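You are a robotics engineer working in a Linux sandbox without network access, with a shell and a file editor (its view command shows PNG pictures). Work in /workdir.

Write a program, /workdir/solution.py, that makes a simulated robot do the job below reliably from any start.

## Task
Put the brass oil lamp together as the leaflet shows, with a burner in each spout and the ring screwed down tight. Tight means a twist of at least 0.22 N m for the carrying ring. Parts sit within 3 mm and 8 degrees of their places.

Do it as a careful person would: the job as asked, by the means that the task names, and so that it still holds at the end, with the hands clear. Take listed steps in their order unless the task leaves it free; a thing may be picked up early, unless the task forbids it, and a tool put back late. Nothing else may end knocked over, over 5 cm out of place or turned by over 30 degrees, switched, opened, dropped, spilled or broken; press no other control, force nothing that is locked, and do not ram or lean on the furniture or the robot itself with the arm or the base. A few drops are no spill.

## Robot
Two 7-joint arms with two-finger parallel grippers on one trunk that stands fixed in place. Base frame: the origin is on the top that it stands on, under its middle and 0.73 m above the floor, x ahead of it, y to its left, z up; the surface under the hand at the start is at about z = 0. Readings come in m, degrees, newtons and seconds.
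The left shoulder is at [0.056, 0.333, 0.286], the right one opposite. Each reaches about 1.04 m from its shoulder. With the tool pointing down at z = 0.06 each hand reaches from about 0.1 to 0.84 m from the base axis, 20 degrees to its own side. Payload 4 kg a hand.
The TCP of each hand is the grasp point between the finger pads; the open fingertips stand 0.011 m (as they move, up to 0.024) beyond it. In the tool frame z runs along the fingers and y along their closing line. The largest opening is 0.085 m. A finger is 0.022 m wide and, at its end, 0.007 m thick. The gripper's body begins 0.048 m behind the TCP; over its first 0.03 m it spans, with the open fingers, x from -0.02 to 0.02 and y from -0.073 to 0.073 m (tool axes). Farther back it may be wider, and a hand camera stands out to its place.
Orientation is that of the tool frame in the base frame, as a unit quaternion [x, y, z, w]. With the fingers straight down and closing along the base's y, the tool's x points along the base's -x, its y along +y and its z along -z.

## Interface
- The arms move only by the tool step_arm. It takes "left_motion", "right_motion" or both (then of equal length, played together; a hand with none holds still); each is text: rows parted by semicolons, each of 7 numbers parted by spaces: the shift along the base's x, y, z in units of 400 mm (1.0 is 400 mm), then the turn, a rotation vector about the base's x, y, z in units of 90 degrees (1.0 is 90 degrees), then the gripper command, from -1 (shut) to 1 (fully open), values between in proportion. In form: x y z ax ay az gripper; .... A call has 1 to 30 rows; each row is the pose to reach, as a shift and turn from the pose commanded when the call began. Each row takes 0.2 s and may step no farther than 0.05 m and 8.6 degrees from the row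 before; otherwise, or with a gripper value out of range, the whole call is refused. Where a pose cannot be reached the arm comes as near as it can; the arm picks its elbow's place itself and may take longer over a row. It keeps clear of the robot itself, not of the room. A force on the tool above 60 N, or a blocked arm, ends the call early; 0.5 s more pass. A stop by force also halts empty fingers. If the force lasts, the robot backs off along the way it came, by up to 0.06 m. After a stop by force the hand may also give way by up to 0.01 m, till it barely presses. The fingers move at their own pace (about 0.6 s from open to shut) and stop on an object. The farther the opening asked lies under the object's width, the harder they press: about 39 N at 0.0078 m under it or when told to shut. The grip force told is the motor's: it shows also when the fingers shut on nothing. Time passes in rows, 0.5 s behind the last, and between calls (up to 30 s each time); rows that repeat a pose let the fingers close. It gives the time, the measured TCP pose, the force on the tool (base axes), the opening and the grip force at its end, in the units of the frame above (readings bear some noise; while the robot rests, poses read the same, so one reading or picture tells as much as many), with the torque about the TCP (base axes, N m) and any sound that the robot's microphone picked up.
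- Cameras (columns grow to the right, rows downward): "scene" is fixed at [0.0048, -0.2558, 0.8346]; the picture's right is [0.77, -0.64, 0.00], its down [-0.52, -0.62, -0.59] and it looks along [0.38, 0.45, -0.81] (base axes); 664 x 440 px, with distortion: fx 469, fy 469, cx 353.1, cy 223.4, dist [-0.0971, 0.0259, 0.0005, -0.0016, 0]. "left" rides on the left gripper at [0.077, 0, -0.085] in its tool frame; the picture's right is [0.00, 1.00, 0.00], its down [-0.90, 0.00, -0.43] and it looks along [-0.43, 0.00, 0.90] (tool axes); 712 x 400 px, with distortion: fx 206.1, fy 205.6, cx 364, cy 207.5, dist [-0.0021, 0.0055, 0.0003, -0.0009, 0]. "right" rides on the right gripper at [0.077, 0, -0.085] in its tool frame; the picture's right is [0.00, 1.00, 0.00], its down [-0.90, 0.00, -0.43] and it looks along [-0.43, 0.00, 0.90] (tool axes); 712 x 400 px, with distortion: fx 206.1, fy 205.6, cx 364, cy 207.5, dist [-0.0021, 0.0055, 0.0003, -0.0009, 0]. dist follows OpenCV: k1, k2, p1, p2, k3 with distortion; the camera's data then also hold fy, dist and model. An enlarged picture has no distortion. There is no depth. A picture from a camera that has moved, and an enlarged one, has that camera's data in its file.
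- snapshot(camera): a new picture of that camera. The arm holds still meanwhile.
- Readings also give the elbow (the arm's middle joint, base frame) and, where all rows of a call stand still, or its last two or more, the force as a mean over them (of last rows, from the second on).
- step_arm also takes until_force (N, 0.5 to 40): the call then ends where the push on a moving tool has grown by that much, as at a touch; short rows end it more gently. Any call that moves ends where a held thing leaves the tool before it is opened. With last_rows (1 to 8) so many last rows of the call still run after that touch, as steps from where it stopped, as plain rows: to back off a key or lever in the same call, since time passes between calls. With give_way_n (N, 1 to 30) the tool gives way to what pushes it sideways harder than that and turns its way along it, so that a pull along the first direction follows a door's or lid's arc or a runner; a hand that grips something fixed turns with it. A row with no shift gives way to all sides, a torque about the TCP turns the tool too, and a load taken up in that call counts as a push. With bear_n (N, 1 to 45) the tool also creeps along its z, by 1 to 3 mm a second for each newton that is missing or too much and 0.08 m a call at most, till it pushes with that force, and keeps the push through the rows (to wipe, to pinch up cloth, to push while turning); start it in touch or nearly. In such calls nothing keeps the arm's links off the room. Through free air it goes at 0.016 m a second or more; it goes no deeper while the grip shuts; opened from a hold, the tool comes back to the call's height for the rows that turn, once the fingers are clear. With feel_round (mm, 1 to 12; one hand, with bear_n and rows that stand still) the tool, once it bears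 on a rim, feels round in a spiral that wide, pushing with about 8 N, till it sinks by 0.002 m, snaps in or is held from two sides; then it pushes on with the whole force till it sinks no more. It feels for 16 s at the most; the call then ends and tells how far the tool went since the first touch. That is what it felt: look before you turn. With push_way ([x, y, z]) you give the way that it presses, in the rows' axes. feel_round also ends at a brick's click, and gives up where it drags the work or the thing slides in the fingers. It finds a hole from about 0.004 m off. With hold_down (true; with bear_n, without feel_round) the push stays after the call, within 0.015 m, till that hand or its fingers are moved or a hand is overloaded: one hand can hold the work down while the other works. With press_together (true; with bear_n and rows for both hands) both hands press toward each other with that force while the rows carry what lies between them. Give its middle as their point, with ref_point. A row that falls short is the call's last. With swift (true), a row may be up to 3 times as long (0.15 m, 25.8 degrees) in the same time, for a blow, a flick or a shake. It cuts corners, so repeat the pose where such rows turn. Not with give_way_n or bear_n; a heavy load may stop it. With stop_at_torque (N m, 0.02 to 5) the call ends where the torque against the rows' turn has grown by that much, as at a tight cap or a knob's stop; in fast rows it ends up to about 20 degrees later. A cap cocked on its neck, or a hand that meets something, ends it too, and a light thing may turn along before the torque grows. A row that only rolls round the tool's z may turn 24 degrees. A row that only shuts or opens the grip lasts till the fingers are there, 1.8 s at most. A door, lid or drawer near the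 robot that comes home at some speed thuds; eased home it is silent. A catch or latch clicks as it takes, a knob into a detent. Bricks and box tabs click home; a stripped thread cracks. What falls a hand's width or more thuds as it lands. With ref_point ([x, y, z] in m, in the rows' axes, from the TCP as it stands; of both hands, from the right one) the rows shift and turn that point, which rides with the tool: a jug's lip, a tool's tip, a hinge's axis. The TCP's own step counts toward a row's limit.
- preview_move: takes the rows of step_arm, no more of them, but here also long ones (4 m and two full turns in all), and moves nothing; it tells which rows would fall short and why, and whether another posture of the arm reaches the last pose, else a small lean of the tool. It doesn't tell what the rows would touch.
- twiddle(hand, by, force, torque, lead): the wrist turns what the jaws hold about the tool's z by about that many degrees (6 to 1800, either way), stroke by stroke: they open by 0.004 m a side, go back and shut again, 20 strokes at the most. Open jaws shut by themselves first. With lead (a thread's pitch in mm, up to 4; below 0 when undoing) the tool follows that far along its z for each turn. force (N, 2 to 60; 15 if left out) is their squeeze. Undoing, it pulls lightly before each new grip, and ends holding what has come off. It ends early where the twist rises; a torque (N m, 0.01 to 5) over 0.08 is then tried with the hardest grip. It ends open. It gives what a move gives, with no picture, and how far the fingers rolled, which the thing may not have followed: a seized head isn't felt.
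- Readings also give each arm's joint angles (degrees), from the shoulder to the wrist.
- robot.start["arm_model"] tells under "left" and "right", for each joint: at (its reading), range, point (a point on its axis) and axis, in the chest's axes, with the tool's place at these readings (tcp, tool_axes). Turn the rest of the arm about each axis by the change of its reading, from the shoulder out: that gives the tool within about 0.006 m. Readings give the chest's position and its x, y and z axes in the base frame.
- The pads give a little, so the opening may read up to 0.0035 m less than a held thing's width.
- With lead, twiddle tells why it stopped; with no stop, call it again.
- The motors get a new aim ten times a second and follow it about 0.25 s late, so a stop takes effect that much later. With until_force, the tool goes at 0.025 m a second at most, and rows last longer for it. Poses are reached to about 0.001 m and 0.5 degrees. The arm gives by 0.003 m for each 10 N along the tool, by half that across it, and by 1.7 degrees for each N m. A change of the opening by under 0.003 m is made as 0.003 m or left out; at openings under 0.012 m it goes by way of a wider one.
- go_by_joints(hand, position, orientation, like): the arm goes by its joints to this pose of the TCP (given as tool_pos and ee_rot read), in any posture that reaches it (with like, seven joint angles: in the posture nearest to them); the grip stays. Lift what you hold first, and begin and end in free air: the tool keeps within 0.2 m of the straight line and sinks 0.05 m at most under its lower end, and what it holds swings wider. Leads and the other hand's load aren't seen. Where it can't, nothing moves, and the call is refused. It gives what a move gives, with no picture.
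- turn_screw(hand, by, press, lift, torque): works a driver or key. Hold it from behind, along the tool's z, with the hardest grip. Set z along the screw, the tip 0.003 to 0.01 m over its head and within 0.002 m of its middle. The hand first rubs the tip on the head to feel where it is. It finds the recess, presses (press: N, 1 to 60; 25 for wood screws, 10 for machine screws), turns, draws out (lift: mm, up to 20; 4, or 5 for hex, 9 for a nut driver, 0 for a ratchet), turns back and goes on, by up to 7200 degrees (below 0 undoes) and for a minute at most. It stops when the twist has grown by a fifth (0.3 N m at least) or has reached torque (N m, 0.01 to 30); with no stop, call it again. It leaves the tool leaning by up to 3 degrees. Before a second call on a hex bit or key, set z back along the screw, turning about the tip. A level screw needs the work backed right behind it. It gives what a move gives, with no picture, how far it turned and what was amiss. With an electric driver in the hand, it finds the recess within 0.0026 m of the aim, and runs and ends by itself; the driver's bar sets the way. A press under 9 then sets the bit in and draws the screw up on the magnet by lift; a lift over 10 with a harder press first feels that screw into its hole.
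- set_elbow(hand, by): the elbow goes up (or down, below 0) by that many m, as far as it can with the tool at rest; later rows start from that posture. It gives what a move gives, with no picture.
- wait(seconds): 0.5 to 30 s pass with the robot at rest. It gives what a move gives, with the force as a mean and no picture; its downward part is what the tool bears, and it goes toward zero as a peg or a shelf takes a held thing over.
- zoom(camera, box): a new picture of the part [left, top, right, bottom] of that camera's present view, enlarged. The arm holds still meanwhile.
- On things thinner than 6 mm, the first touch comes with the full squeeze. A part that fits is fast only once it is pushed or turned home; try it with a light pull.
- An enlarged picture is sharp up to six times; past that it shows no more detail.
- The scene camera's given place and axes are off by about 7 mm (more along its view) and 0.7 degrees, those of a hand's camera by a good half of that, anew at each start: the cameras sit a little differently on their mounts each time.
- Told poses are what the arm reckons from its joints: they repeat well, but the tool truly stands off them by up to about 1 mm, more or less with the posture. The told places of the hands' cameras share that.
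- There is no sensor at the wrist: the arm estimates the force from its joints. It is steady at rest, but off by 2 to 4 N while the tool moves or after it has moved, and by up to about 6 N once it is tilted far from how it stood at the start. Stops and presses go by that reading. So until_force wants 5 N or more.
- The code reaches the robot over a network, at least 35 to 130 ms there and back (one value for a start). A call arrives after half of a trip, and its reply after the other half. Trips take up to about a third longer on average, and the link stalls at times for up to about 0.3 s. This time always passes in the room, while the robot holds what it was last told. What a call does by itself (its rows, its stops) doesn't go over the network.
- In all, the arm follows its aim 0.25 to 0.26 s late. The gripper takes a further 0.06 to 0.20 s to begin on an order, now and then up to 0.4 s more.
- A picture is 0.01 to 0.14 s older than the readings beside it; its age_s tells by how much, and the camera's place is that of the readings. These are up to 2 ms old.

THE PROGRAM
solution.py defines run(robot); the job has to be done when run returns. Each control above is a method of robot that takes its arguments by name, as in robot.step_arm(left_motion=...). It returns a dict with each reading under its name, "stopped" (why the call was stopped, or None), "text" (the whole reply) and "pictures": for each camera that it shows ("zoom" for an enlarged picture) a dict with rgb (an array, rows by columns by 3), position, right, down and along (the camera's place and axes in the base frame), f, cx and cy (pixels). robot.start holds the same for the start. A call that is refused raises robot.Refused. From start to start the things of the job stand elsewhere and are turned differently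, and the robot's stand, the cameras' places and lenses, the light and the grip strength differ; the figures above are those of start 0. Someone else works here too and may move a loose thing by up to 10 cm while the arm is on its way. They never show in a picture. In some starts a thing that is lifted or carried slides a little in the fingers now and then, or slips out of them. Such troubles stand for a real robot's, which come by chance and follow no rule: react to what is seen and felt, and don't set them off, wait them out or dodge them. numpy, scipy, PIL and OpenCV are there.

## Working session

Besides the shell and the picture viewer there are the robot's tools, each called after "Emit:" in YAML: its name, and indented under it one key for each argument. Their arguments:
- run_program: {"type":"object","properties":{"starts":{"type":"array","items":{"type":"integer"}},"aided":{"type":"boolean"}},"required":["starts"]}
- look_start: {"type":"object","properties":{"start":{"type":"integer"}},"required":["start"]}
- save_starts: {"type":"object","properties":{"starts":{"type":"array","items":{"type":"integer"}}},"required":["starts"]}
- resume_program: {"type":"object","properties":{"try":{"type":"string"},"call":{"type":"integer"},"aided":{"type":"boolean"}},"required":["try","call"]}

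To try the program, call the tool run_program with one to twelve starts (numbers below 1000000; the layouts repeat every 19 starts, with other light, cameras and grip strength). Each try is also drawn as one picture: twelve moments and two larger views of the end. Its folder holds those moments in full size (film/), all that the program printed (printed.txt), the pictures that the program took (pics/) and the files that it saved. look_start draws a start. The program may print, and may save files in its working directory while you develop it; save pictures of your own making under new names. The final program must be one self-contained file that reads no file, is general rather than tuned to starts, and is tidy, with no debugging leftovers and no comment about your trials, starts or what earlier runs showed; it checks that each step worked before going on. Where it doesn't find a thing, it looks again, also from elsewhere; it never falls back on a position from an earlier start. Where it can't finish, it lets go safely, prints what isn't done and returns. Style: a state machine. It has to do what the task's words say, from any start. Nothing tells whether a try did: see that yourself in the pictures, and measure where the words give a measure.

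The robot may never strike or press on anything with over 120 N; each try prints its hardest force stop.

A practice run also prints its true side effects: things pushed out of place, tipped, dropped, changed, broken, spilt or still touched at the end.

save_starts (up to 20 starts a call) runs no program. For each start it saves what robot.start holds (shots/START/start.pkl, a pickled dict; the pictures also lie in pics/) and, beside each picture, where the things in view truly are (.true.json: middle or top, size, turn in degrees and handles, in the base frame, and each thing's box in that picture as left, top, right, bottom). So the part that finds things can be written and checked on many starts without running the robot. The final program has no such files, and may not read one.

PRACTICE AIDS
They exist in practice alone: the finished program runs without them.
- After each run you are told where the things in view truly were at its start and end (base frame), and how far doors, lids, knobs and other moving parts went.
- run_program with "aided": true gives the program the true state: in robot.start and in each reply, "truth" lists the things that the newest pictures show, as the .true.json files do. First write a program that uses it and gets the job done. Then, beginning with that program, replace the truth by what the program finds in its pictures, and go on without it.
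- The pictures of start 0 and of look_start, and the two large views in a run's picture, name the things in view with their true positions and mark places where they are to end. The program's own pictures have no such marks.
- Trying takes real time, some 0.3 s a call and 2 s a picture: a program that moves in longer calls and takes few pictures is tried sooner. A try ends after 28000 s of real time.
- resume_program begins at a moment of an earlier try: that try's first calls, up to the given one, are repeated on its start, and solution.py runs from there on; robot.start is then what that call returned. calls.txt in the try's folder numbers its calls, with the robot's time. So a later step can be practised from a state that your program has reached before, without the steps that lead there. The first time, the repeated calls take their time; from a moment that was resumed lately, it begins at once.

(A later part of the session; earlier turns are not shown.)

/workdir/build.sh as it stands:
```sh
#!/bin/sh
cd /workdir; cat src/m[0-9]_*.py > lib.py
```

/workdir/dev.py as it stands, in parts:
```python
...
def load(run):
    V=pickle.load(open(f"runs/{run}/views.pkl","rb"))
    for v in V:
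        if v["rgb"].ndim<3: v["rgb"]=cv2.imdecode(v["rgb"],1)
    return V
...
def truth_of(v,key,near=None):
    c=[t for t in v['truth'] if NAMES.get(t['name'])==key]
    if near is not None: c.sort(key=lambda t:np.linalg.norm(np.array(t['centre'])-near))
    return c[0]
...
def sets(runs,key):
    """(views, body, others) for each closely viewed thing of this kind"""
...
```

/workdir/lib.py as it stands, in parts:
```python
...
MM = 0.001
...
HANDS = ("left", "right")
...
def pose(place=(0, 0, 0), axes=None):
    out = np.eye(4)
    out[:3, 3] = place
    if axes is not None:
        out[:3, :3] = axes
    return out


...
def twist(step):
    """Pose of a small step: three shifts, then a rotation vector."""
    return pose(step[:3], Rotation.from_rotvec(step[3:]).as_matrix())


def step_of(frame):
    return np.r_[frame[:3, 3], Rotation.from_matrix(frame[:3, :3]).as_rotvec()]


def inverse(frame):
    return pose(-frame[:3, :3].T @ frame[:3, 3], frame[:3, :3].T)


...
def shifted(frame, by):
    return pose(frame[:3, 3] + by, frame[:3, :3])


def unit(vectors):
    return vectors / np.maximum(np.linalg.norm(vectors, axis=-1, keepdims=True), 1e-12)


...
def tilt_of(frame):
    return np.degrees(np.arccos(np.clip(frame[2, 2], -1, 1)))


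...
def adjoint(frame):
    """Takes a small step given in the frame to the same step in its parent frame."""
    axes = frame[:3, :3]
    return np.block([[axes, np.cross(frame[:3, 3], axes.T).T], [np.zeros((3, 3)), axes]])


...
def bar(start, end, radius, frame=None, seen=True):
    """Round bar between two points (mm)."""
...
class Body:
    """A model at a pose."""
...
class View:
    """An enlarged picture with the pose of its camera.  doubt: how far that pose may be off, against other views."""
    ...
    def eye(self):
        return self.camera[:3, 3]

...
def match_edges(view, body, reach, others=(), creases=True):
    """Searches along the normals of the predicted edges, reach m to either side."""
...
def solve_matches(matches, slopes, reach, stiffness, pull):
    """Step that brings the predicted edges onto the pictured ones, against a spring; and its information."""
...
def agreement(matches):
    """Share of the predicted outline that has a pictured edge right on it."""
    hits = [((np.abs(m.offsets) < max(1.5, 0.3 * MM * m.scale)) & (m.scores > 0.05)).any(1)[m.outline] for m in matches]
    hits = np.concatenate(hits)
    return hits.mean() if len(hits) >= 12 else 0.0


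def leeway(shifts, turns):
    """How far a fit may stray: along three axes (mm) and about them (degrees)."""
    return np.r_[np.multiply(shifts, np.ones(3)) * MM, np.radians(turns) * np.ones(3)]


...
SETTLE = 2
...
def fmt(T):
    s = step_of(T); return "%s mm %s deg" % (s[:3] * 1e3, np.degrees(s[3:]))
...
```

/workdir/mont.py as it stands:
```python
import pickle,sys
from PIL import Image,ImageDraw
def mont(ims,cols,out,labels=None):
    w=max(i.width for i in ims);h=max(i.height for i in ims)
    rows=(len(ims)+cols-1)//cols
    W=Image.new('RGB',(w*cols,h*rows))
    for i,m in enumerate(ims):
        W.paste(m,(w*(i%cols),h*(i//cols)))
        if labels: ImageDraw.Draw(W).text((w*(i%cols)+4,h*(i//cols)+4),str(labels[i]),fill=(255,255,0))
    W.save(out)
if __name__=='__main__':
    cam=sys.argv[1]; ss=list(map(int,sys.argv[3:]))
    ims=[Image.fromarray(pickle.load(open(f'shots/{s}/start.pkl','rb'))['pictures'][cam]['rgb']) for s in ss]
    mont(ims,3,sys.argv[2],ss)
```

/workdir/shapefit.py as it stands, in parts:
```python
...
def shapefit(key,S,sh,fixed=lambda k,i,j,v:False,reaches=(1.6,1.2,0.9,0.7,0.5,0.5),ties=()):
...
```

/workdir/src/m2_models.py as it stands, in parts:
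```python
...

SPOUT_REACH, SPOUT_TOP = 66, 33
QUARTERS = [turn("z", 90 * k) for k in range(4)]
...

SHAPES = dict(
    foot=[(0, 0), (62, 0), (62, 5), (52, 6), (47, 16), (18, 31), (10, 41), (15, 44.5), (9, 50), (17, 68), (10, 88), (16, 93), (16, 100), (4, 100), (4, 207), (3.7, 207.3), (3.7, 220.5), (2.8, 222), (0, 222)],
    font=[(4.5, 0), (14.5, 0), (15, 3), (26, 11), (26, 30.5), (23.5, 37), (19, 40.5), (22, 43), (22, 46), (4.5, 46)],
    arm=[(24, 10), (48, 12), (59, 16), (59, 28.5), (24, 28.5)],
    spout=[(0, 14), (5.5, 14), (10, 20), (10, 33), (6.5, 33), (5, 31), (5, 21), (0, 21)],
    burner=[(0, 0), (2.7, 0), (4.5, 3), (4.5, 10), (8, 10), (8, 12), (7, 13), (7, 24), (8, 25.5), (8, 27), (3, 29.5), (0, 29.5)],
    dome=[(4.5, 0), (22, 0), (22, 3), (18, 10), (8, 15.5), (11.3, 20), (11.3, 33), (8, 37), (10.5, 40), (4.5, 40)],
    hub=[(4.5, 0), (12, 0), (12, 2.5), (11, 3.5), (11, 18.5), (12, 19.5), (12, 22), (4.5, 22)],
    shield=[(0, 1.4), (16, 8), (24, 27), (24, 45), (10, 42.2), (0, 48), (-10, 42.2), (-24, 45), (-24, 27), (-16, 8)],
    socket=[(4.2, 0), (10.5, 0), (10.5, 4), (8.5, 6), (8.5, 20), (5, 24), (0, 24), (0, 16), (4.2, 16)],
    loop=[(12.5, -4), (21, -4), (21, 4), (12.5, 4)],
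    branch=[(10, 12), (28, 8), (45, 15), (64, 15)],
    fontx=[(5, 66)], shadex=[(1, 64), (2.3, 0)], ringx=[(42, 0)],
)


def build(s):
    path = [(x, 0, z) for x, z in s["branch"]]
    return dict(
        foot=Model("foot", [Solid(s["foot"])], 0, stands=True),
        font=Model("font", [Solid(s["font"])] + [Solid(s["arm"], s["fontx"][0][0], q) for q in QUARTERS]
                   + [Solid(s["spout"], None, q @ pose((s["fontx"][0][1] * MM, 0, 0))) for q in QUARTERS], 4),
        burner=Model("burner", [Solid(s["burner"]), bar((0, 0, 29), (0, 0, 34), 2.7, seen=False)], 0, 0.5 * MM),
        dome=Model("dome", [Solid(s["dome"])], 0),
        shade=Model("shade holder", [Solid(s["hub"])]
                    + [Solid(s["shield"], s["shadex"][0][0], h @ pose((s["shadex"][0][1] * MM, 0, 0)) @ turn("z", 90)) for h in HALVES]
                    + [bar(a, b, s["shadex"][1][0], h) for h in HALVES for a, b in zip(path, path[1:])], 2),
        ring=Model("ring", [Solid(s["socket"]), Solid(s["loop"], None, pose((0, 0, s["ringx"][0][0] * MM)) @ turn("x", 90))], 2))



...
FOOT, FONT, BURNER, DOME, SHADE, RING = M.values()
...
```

View /tmp/shade.png

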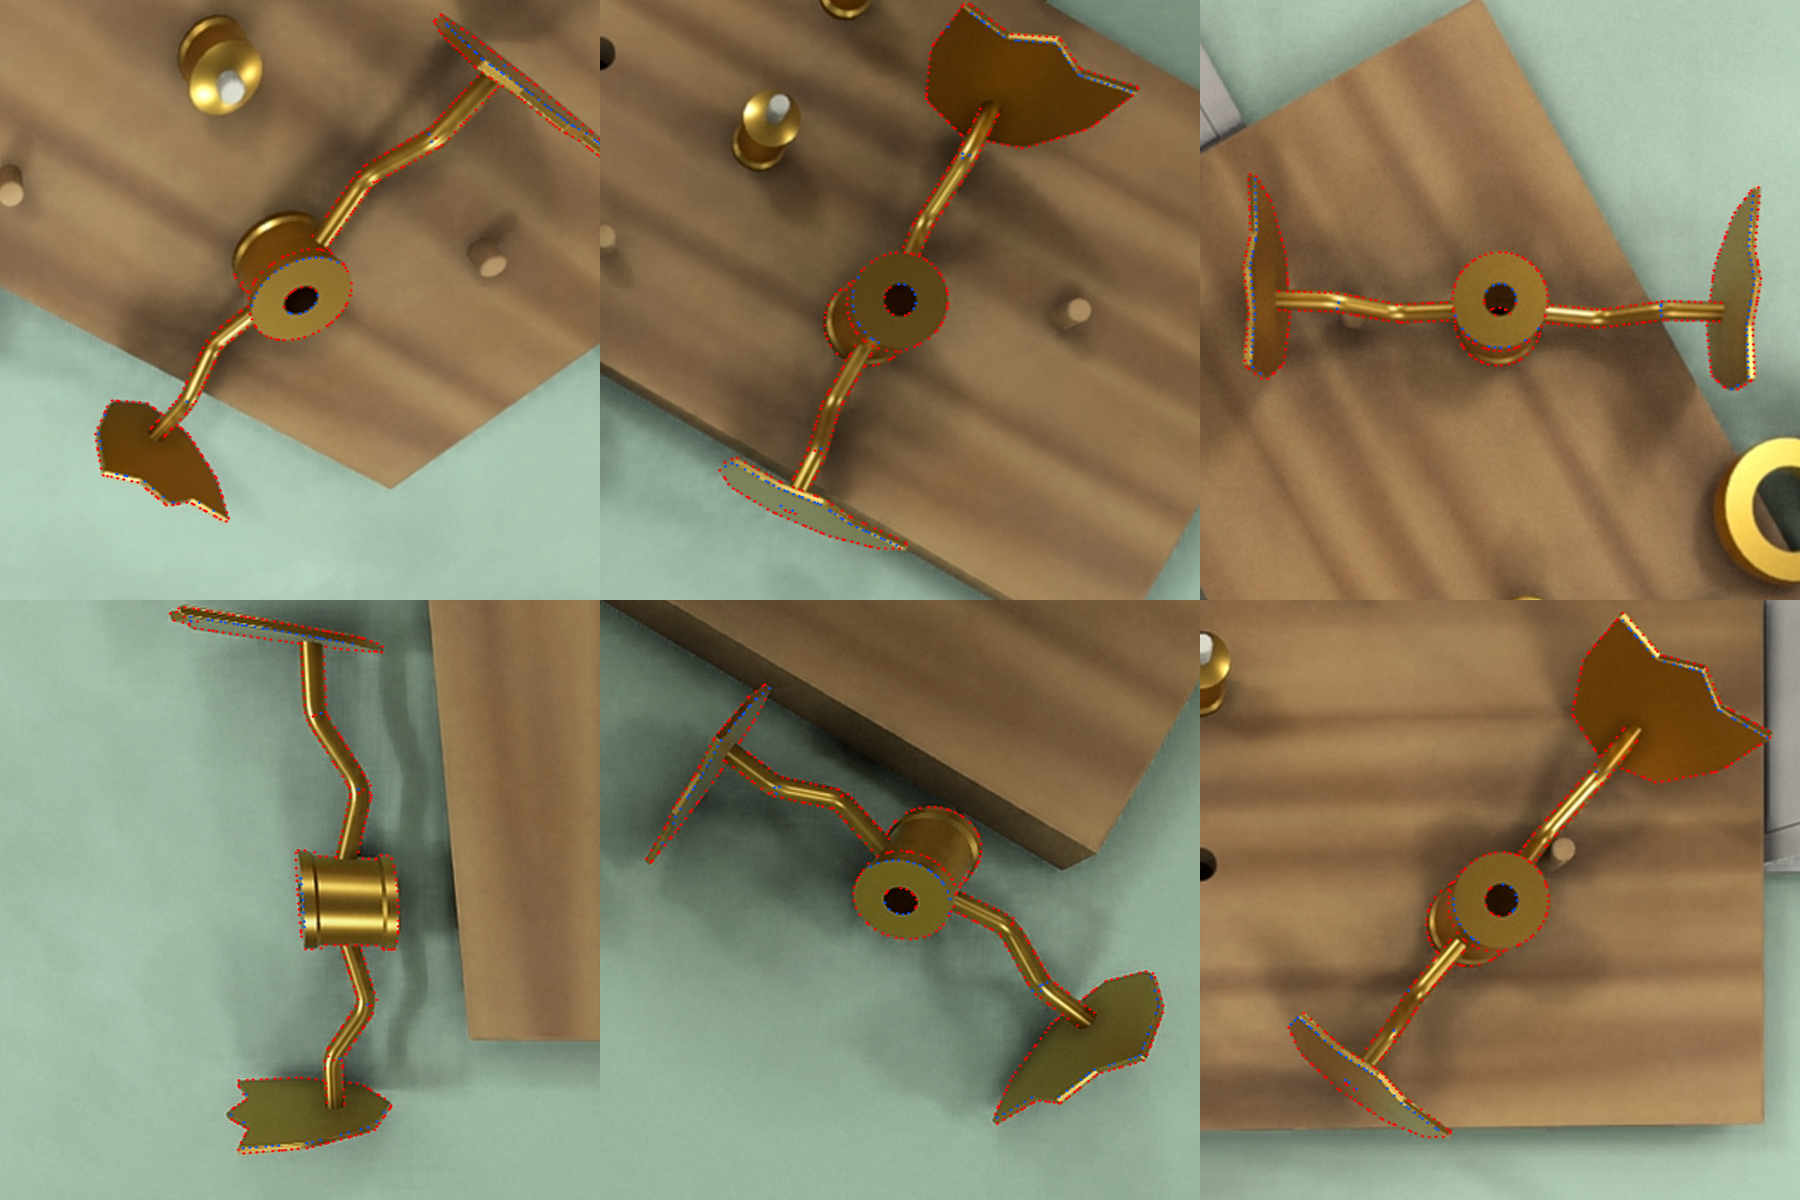

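View /tmp/burner.png

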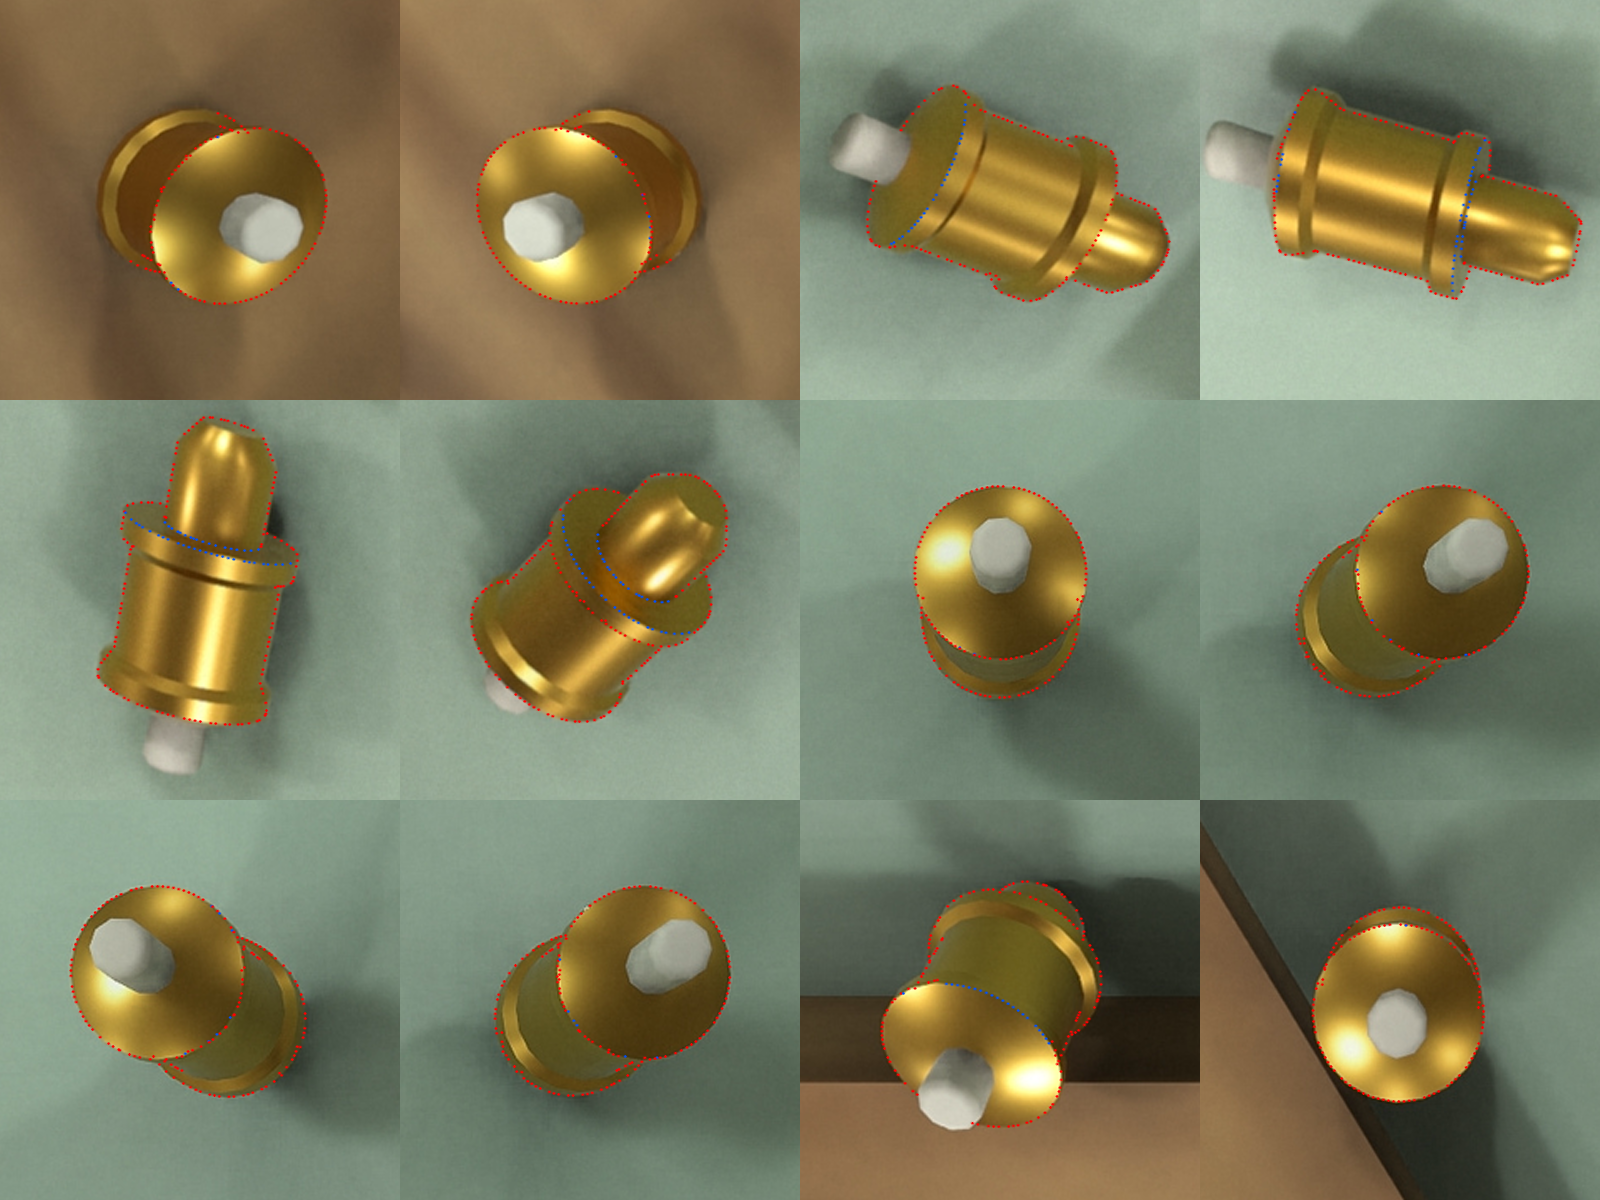

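```bash
cd /workdir && python3 - <<'E'
s=open('src/m2_models.py').read()
a=s.index('SHAPES = dict(');b=s.index('def build')
s=s[:a]+'''SHAPES = dict(
    foot=[(0, 0), (62, 0), (62, 5), (52, 6), (47, 16), (18, 31), (10, 41), (15, 44.5), (9, 50), (17, 68), (10, 88), (16, 93), (16, 100), (4, 100), (4, 207), (3.8, 207.3), (3.8, 220.5), (3.2, 222), (0, 222)],
    font=[(4.5, 0), (14.5, 0), (15, 3), (26, 12.7), (26, 31.4), (23.8, 37), (19, 40.5), (22, 43), (22, 46), (4.5, 46)],
    arm=[(24, 11), (47.5, 13.4), (59, 17.7), (59, 28), (24, 28)],
    spout=[(0, 15), (4.5, 15), (9.5, 20.5), (9.5, 34), (6, 34), (5, 32.5), (5, 22), (0, 22)],
    burner=[(0, 0), (2.7, 0), (4.5, 2.6), (4.5, 10), (8, 10), (8, 12.3), (7, 13), (7, 23.6), (8, 24.6), (8, 26.3), (2.8, 28), (0, 28)],
    dome=[(4.5, 0), (23, 0), (23, 1.5), (18.3, 9.6), (8, 15), (12, 20), (12, 33), (8, 37), (11, 40), (4.5, 40)],
    hub=[(4.5, 0), (13, 0), (13, 2.5), (12, 3.5), (12, 19), (13, 20), (13, 24), (4.5, 24)],
    shield=[(0, 1), (16, 8.2), (24, 27), (24, 45), (10, 42), (0, 48), (-10, 42), (-24, 45), (-24, 27), (-16, 8.2)],
    socket=[(4.2, 0), (11, 0), (11, 4), (9, 6), (9, 19), (4.6, 23.4), (0, 24), (0, 16), (4.2, 16)],
    loop=[(13, -4), (21, -4), (21, 4), (13, 4)],
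    branch=[(10, 12), (30, 7), (46.4, 17.6), (63.5, 17.6)],
    fontx=[(5, 66.5)], shadex=[(0.8, 63.6), (2.5, 0)], ringx=[(42, 0)],
)


'''+s[b:]
s=s.replace("bar((0, 0, 29), (0, 0, 34), 2.7","bar((0, 0, 27.5), (0, 0, 34), 2.7").replace("SPOUT_REACH, SPOUT_TOP = 66, 33","SPOUT_REACH, SPOUT_TOP = 66.5, 34")
open('src/m2_models.py','w').write(s)
E
./build.sh
cat > bundle.py <<'E'
from dev import *
import sys
def bundle(groups,mount,doubt=0.5*MM):
    """groups: [views, body, others]; returns mount, offsets"""
    nv=sum(len(g[0]) for g in groups);n=6+6*len(groups)+3*nv;off=np.zeros((nv,3))
    for reach in np.geomspace(4*MM,0.5*MM,7):
        ms=[];sl=[];k=0;st=np.zeros(n);pull=np.zeros(n)
        st[:6]=leeway(8,0.6)**-2.;pull[:6]=-st[:6]*step_of(mount)
        for gi,(vs,b,o) in enumerate(groups):
            st[6+6*gi:][:6]=leeway(10,5)**-2.
            for v in vs:
                v.camera=v.told@mount
                bb=Body(b.model,shifted(b.pose,off[k]));m=match_edges(v,bb,reach,o,reach<2*MM);J=np.zeros((len(m.slopes),n))
                J[:,:6]=-m.slopes@adjoint(inverse(bb.pose)@v.camera);J[:,6+6*gi:][:,:6]=m.slopes
                a=6+6*len(groups)+3*k;J[:,a:a+3]=m.slopes[:,:3]@b.pose[:3,:3].T;st[a:a+3]=(doubt/3)**-2;pull[a:a+3]=-st[a:a+3]*off[k]
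                ms.append(m);sl.append(J);k+=1
        step,info=solve_matches(ms,sl,reach,np.diag(st),pull)
        mount=mount@twist(step[:6])
        for gi,g in enumerate(groups): g[1].pose=g[1].pose@twist(step[6+6*gi:][:6])
        off+=step[6+6*len(groups):].reshape(-1,3)
    return mount,off,agreement(ms)
if __name__=='__main__':
  for run in sys.argv[1:]:
    V=load(run);A=[s for key in M for s in sets([run],key)]
    for h in HANDS:
        P=[v for v in V if v['hand']==h];m0=P[-1]['mount']
        told={tuple(np.round(v['position'],5)) for v in P}
        G=[s for s in A if tuple(np.round(s[0][0].told[:3,3],5)) in told]
        C=[v for v in P if v['name']=='cal'];cv=[View(v,m0,v['cast']) for v in C]
        t=truth_of(C[0],'foot')['centre'];foot=Body(FOOT,pose((*t[:2],0)))
        groups=[[s[0],s[1],s[2]] for s in G]
        f=[g for g in groups if g[1].model is FOOT]
        if f: f[0][0]=f[0][0]+cv
        else: groups.append([cv,foot,[]]);G.append([0,0,0,0,dict(centre=t)])
        m,off,ag=bundle(groups,m0)
        print(run,h,'cal',fmt(m0),'bundle',fmt(m),'agree %.2f'%ag,'offs rms %.2f max %.2f'%(np.sqrt((off**2).sum(1).mean())*1e3,np.linalg.norm(off,axis=1).max()*1e3))
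        for g,s in zip(groups,G): print('     ',g[1].model.name,s[4] and (g[1].middle-s[4]['centre'])*1e3,'%.1f'%tilt_of(g[1].pose))
E
(python3 bundle.py 017_start0 017_start3 > /tmp/f1.txt 2>&1 &  python3 bundle.py 017_start4 017_start16 > /tmp/f2.txt 2>&1; wait); cat /tmp/f1.txt /tmp/f2.txt
```

```text
017_start0 left cal [-1.51  0.98 -3.4 ] mm [ 0.25 -0.32 -0.06] deg bundle [-1.5   1.78 -1.85] mm [ 0.37 -0.24 -0.3 ] deg agree 0.93 offs rms 0.27 max 0.57
      foot [ 0.19 -0.8   0.26] 0.1
      font [ 0.14 -0.81  0.77] 0.2
      dome [ 0.16 -1.27  1.1 ] 0.0
017_start0 right cal [-1.58 -2.   -4.61] mm [-0.17  0.12 -0.03] deg bundle [-1.37 -0.6  -3.2 ] mm [0.12 0.08 0.01] deg agree 0.90 offs rms 0.22 max 0.47
      burner [ 0.04 -0.75  1.27] 0.3
      burner [ 0.16 -0.7   1.25] 0.9
      shade holder [ 0.33 -0.74  0.76] 0.1
      ring [ 0.02 -0.25  1.16] 85.2
      foot [ 0.53 -1.15 -1.48] 0.0
017_start3 left cal [ 2.34 -2.69  0.56] mm [ 0.13  0.14 -0.09] deg bundle [ 2.89 -2.03  1.71] mm [ 0.25 -0.02  0.26] deg agree 0.95 offs rms 0.22 max 0.52
      foot [ 0.49  0.09 -0.07] 0.1
      font [ 0.32  0.04 -0.29] 7.4
      dome [-0.15  0.1   0.68] 106.0
017_start3 right cal [-3.45 -2.06 -3.48] mm [-0.15  0.   -0.07] deg bundle [-3.69 -1.02 -0.96] mm [ 0.12  0.09 -0.27] deg agree 0.90 offs rms 0.30 max 0.60
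      burner [ 0.68 -0.05  0.5 ] 90.7
      burner [ 0.21 -0.5  -0.19] 90.4
      shade holder [-0.04  0.53  0.11] 0.1
      ring [0.11 0.11 1.22] 77.4
      foot [ 0.28  0.91 -2.14] 0.2
017_start4 left cal [-1.35 -1.06  7.76] mm [-0.36  0.35  0.02] deg bundle [-1.4  -0.22  8.96] mm [-0.2   0.44 -0.28] deg agree 0.95 offs rms 0.24 max 0.49
      foot [-0.64 -0.54 -0.14] 0.1
      font [-0.18 -0.26  0.14] 0.2
      dome [ 0.06 -0.33  0.87] 0.1
017_start4 right cal [ 0.06 -2.04 -1.47] mm [-0.27  0.24  0.14] deg bundle [-0.41 -0.35 -1.15] mm [-0.05  0.41 -0.31] deg agree 0.93 offs rms 0.25 max 0.45
      burner [-1.18  0.11  1.33] 0.4
      burner [-0.78 -0.07  0.94] 0.2
      shade holder [-0.91 -0.7   1.09] 67.2
      ring [-0.61 -0.31  1.5 ] 96.4
      foot [-1.92 -0.22  0.46] 0.2
017_start16 left cal [-5.16 -1.22  7.05] mm [0.17 0.35 0.17] deg bundle [-5.15 -1.88  8.93] mm [0.19 0.32 0.29] deg agree 0.95 offs rms 0.22 max 0.41
      font [ 1.27  0.2  -0.58] 0.1
      dome [ 0.58 -0.95  0.85] 0.2
      foot [ 0.38  0.27 -1.76] 0.2
017_start16 right cal [ 2.88 -0.33 -3.41] mm [-0.21 -0.06 -0.05] deg bundle [ 2.78  0.52 -2.66] mm [-0.09 -0.11  0.14] deg agree 0.92 offs rms 0.24 max 0.49
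      foot [ 1.14  0.42 -0.08] 0.2
      burner [ 0.47 -0.26  0.24] 0.0
      burner [ 1.29 -0.28  1.18] 0.2
      shade holder [0.61 0.33 0.43] 0.3
      ring [ 0.95 -0.02  2.17] 0.1
```

```bash
cd /workdir
python3 - <<'E'
from bundle import *
for run,h,ref in [('017_start0','left',[-1.5,1.78,-1.85,.37,-.24,-.3]),('017_start3','left',[2.89,-2.03,1.71,.25,-.02,.26]),('017_start4','left',[-1.4,-.22,8.96,-.2,.44,-.28]),('017_start16','right',[2.78,.52,-2.66,-.09,-.11,.14])]:
    V=load(run);vs,b,o,_,t=sets([run],'foot')[0]
    C=[v for v in V if v['name']=='cal' and v['hand']==h];cv=[View(v,np.eye(4),v['cast']) for v in C]
    print(run,[np.round(unit(v.eye-b.middle),2) for v in vs])
    for name,use in (('close6',vs),('close4',vs[:4]),('cal',cv),('both',vs+cv)):
        bb=Body(FOOT,b.pose.copy());m,off,ag=bundle([[use,bb,o]],twist(np.r_[np.array(ref[:3])*MM*0.7,0,0,0]))
        s=step_of(m);print('  ',name,np.r_[s[:3]*1e3,np.degrees(s[3:])]-ref,bb.pose[2,3]*1e3,'%.2f'%ag)
E
```

```text
017_start0 [array([-0.06,  0.4 ,  0.92]), array([ 0.31, -0.25,  0.92]), array([-0.37, -0.25,  0.89]), array([0.58, 0.26, 0.77]), array([-0.06,  0.63,  0.77]), array([-0.63, -0.07,  0.77])]
   close6 [-0.56 -0.01 -0.18 -0.07  0.06 -0.07] 1.0884247848205257 0.97
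   close4 [ 0.17 -0.45 -0.8  -0.05 -0.04 -0.08] 1.255225550625095 0.97
   cal [-0.   -2.63  2.47 -0.12 -0.08  0.25] -4.233708710270605 0.96
   both [-0.4  -0.33 -0.3  -0.05  0.04 -0.01] 0.2897645784381518 0.94
017_start3 [array([-0.06,  0.4 ,  0.92]), array([ 0.32, -0.25,  0.91]), array([-0.37, -0.25,  0.9 ]), array([0.59, 0.26, 0.76]), array([-0.05,  0.64,  0.77]), array([-0.64, -0.06,  0.77])]
   close6 [ 0.3  -0.01  0.14  0.02  0.01 -0.02] 0.18830054014188394 0.98
   close4 [-0.08  0.11 -0.05  0.02  0.09 -0.01] 0.3551309523543876 0.98
   cal [-0.49 -0.02 -2.05 -0.1   0.13 -0.25] 1.3360694569066092 0.96
   both [-0.19 -0.12 -0.16 -0.03  0.04 -0.05] 0.04018931123439464 0.95
017_start4 [array([-0.08,  0.4 ,  0.91]), array([ 0.3 , -0.26,  0.92]), array([-0.42, -0.2 ,  0.89]), array([0.51, 0.38, 0.77]), array([ 0.31, -0.26,  0.91]), array([-0.39,  0.51,  0.77])]
   close6 [ 0.41  0.55  0.59  0.09 -0.03  0.04] 0.35092642610796904 0.97
   close4 [ 1.36  0.6   0.57  0.1  -0.12  0.03] 0.23375610139244926 0.96
   cal [ 0.27  2.44 -7.33 -0.12 -0.15  0.37] 7.031841558893179 0.94
   both [-0.2  -0.19 -0.   -0.03  0.03 -0.02] -0.23639763675546188 0.94
017_start16 [array([ 0.36, -0.52,  0.77]), array([-0.38, -0.52,  0.77]), array([-0.15,  0.23,  0.96]), array([0.63, 0.05, 0.77]), array([0.63, 0.05, 0.77]), array([ 0.26, -0.58,  0.77])]
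   close6 [ 0.1  -0.26  0.73 -0.15 -0.05 -0.01] 0.263141575042513 0.97
   close4 [-0.4  -0.31  1.04 -0.16  0.01  0.  ] 0.2439364852253555 0.97
   cal [ 0.06 -2.58  1.87 -0.18  0.04 -0.14] -3.066917596273273 0.95
   both [ 0.21 -1.54  0.95 -0.14 -0.03  0.01] -1.1194959773448794 0.94
```

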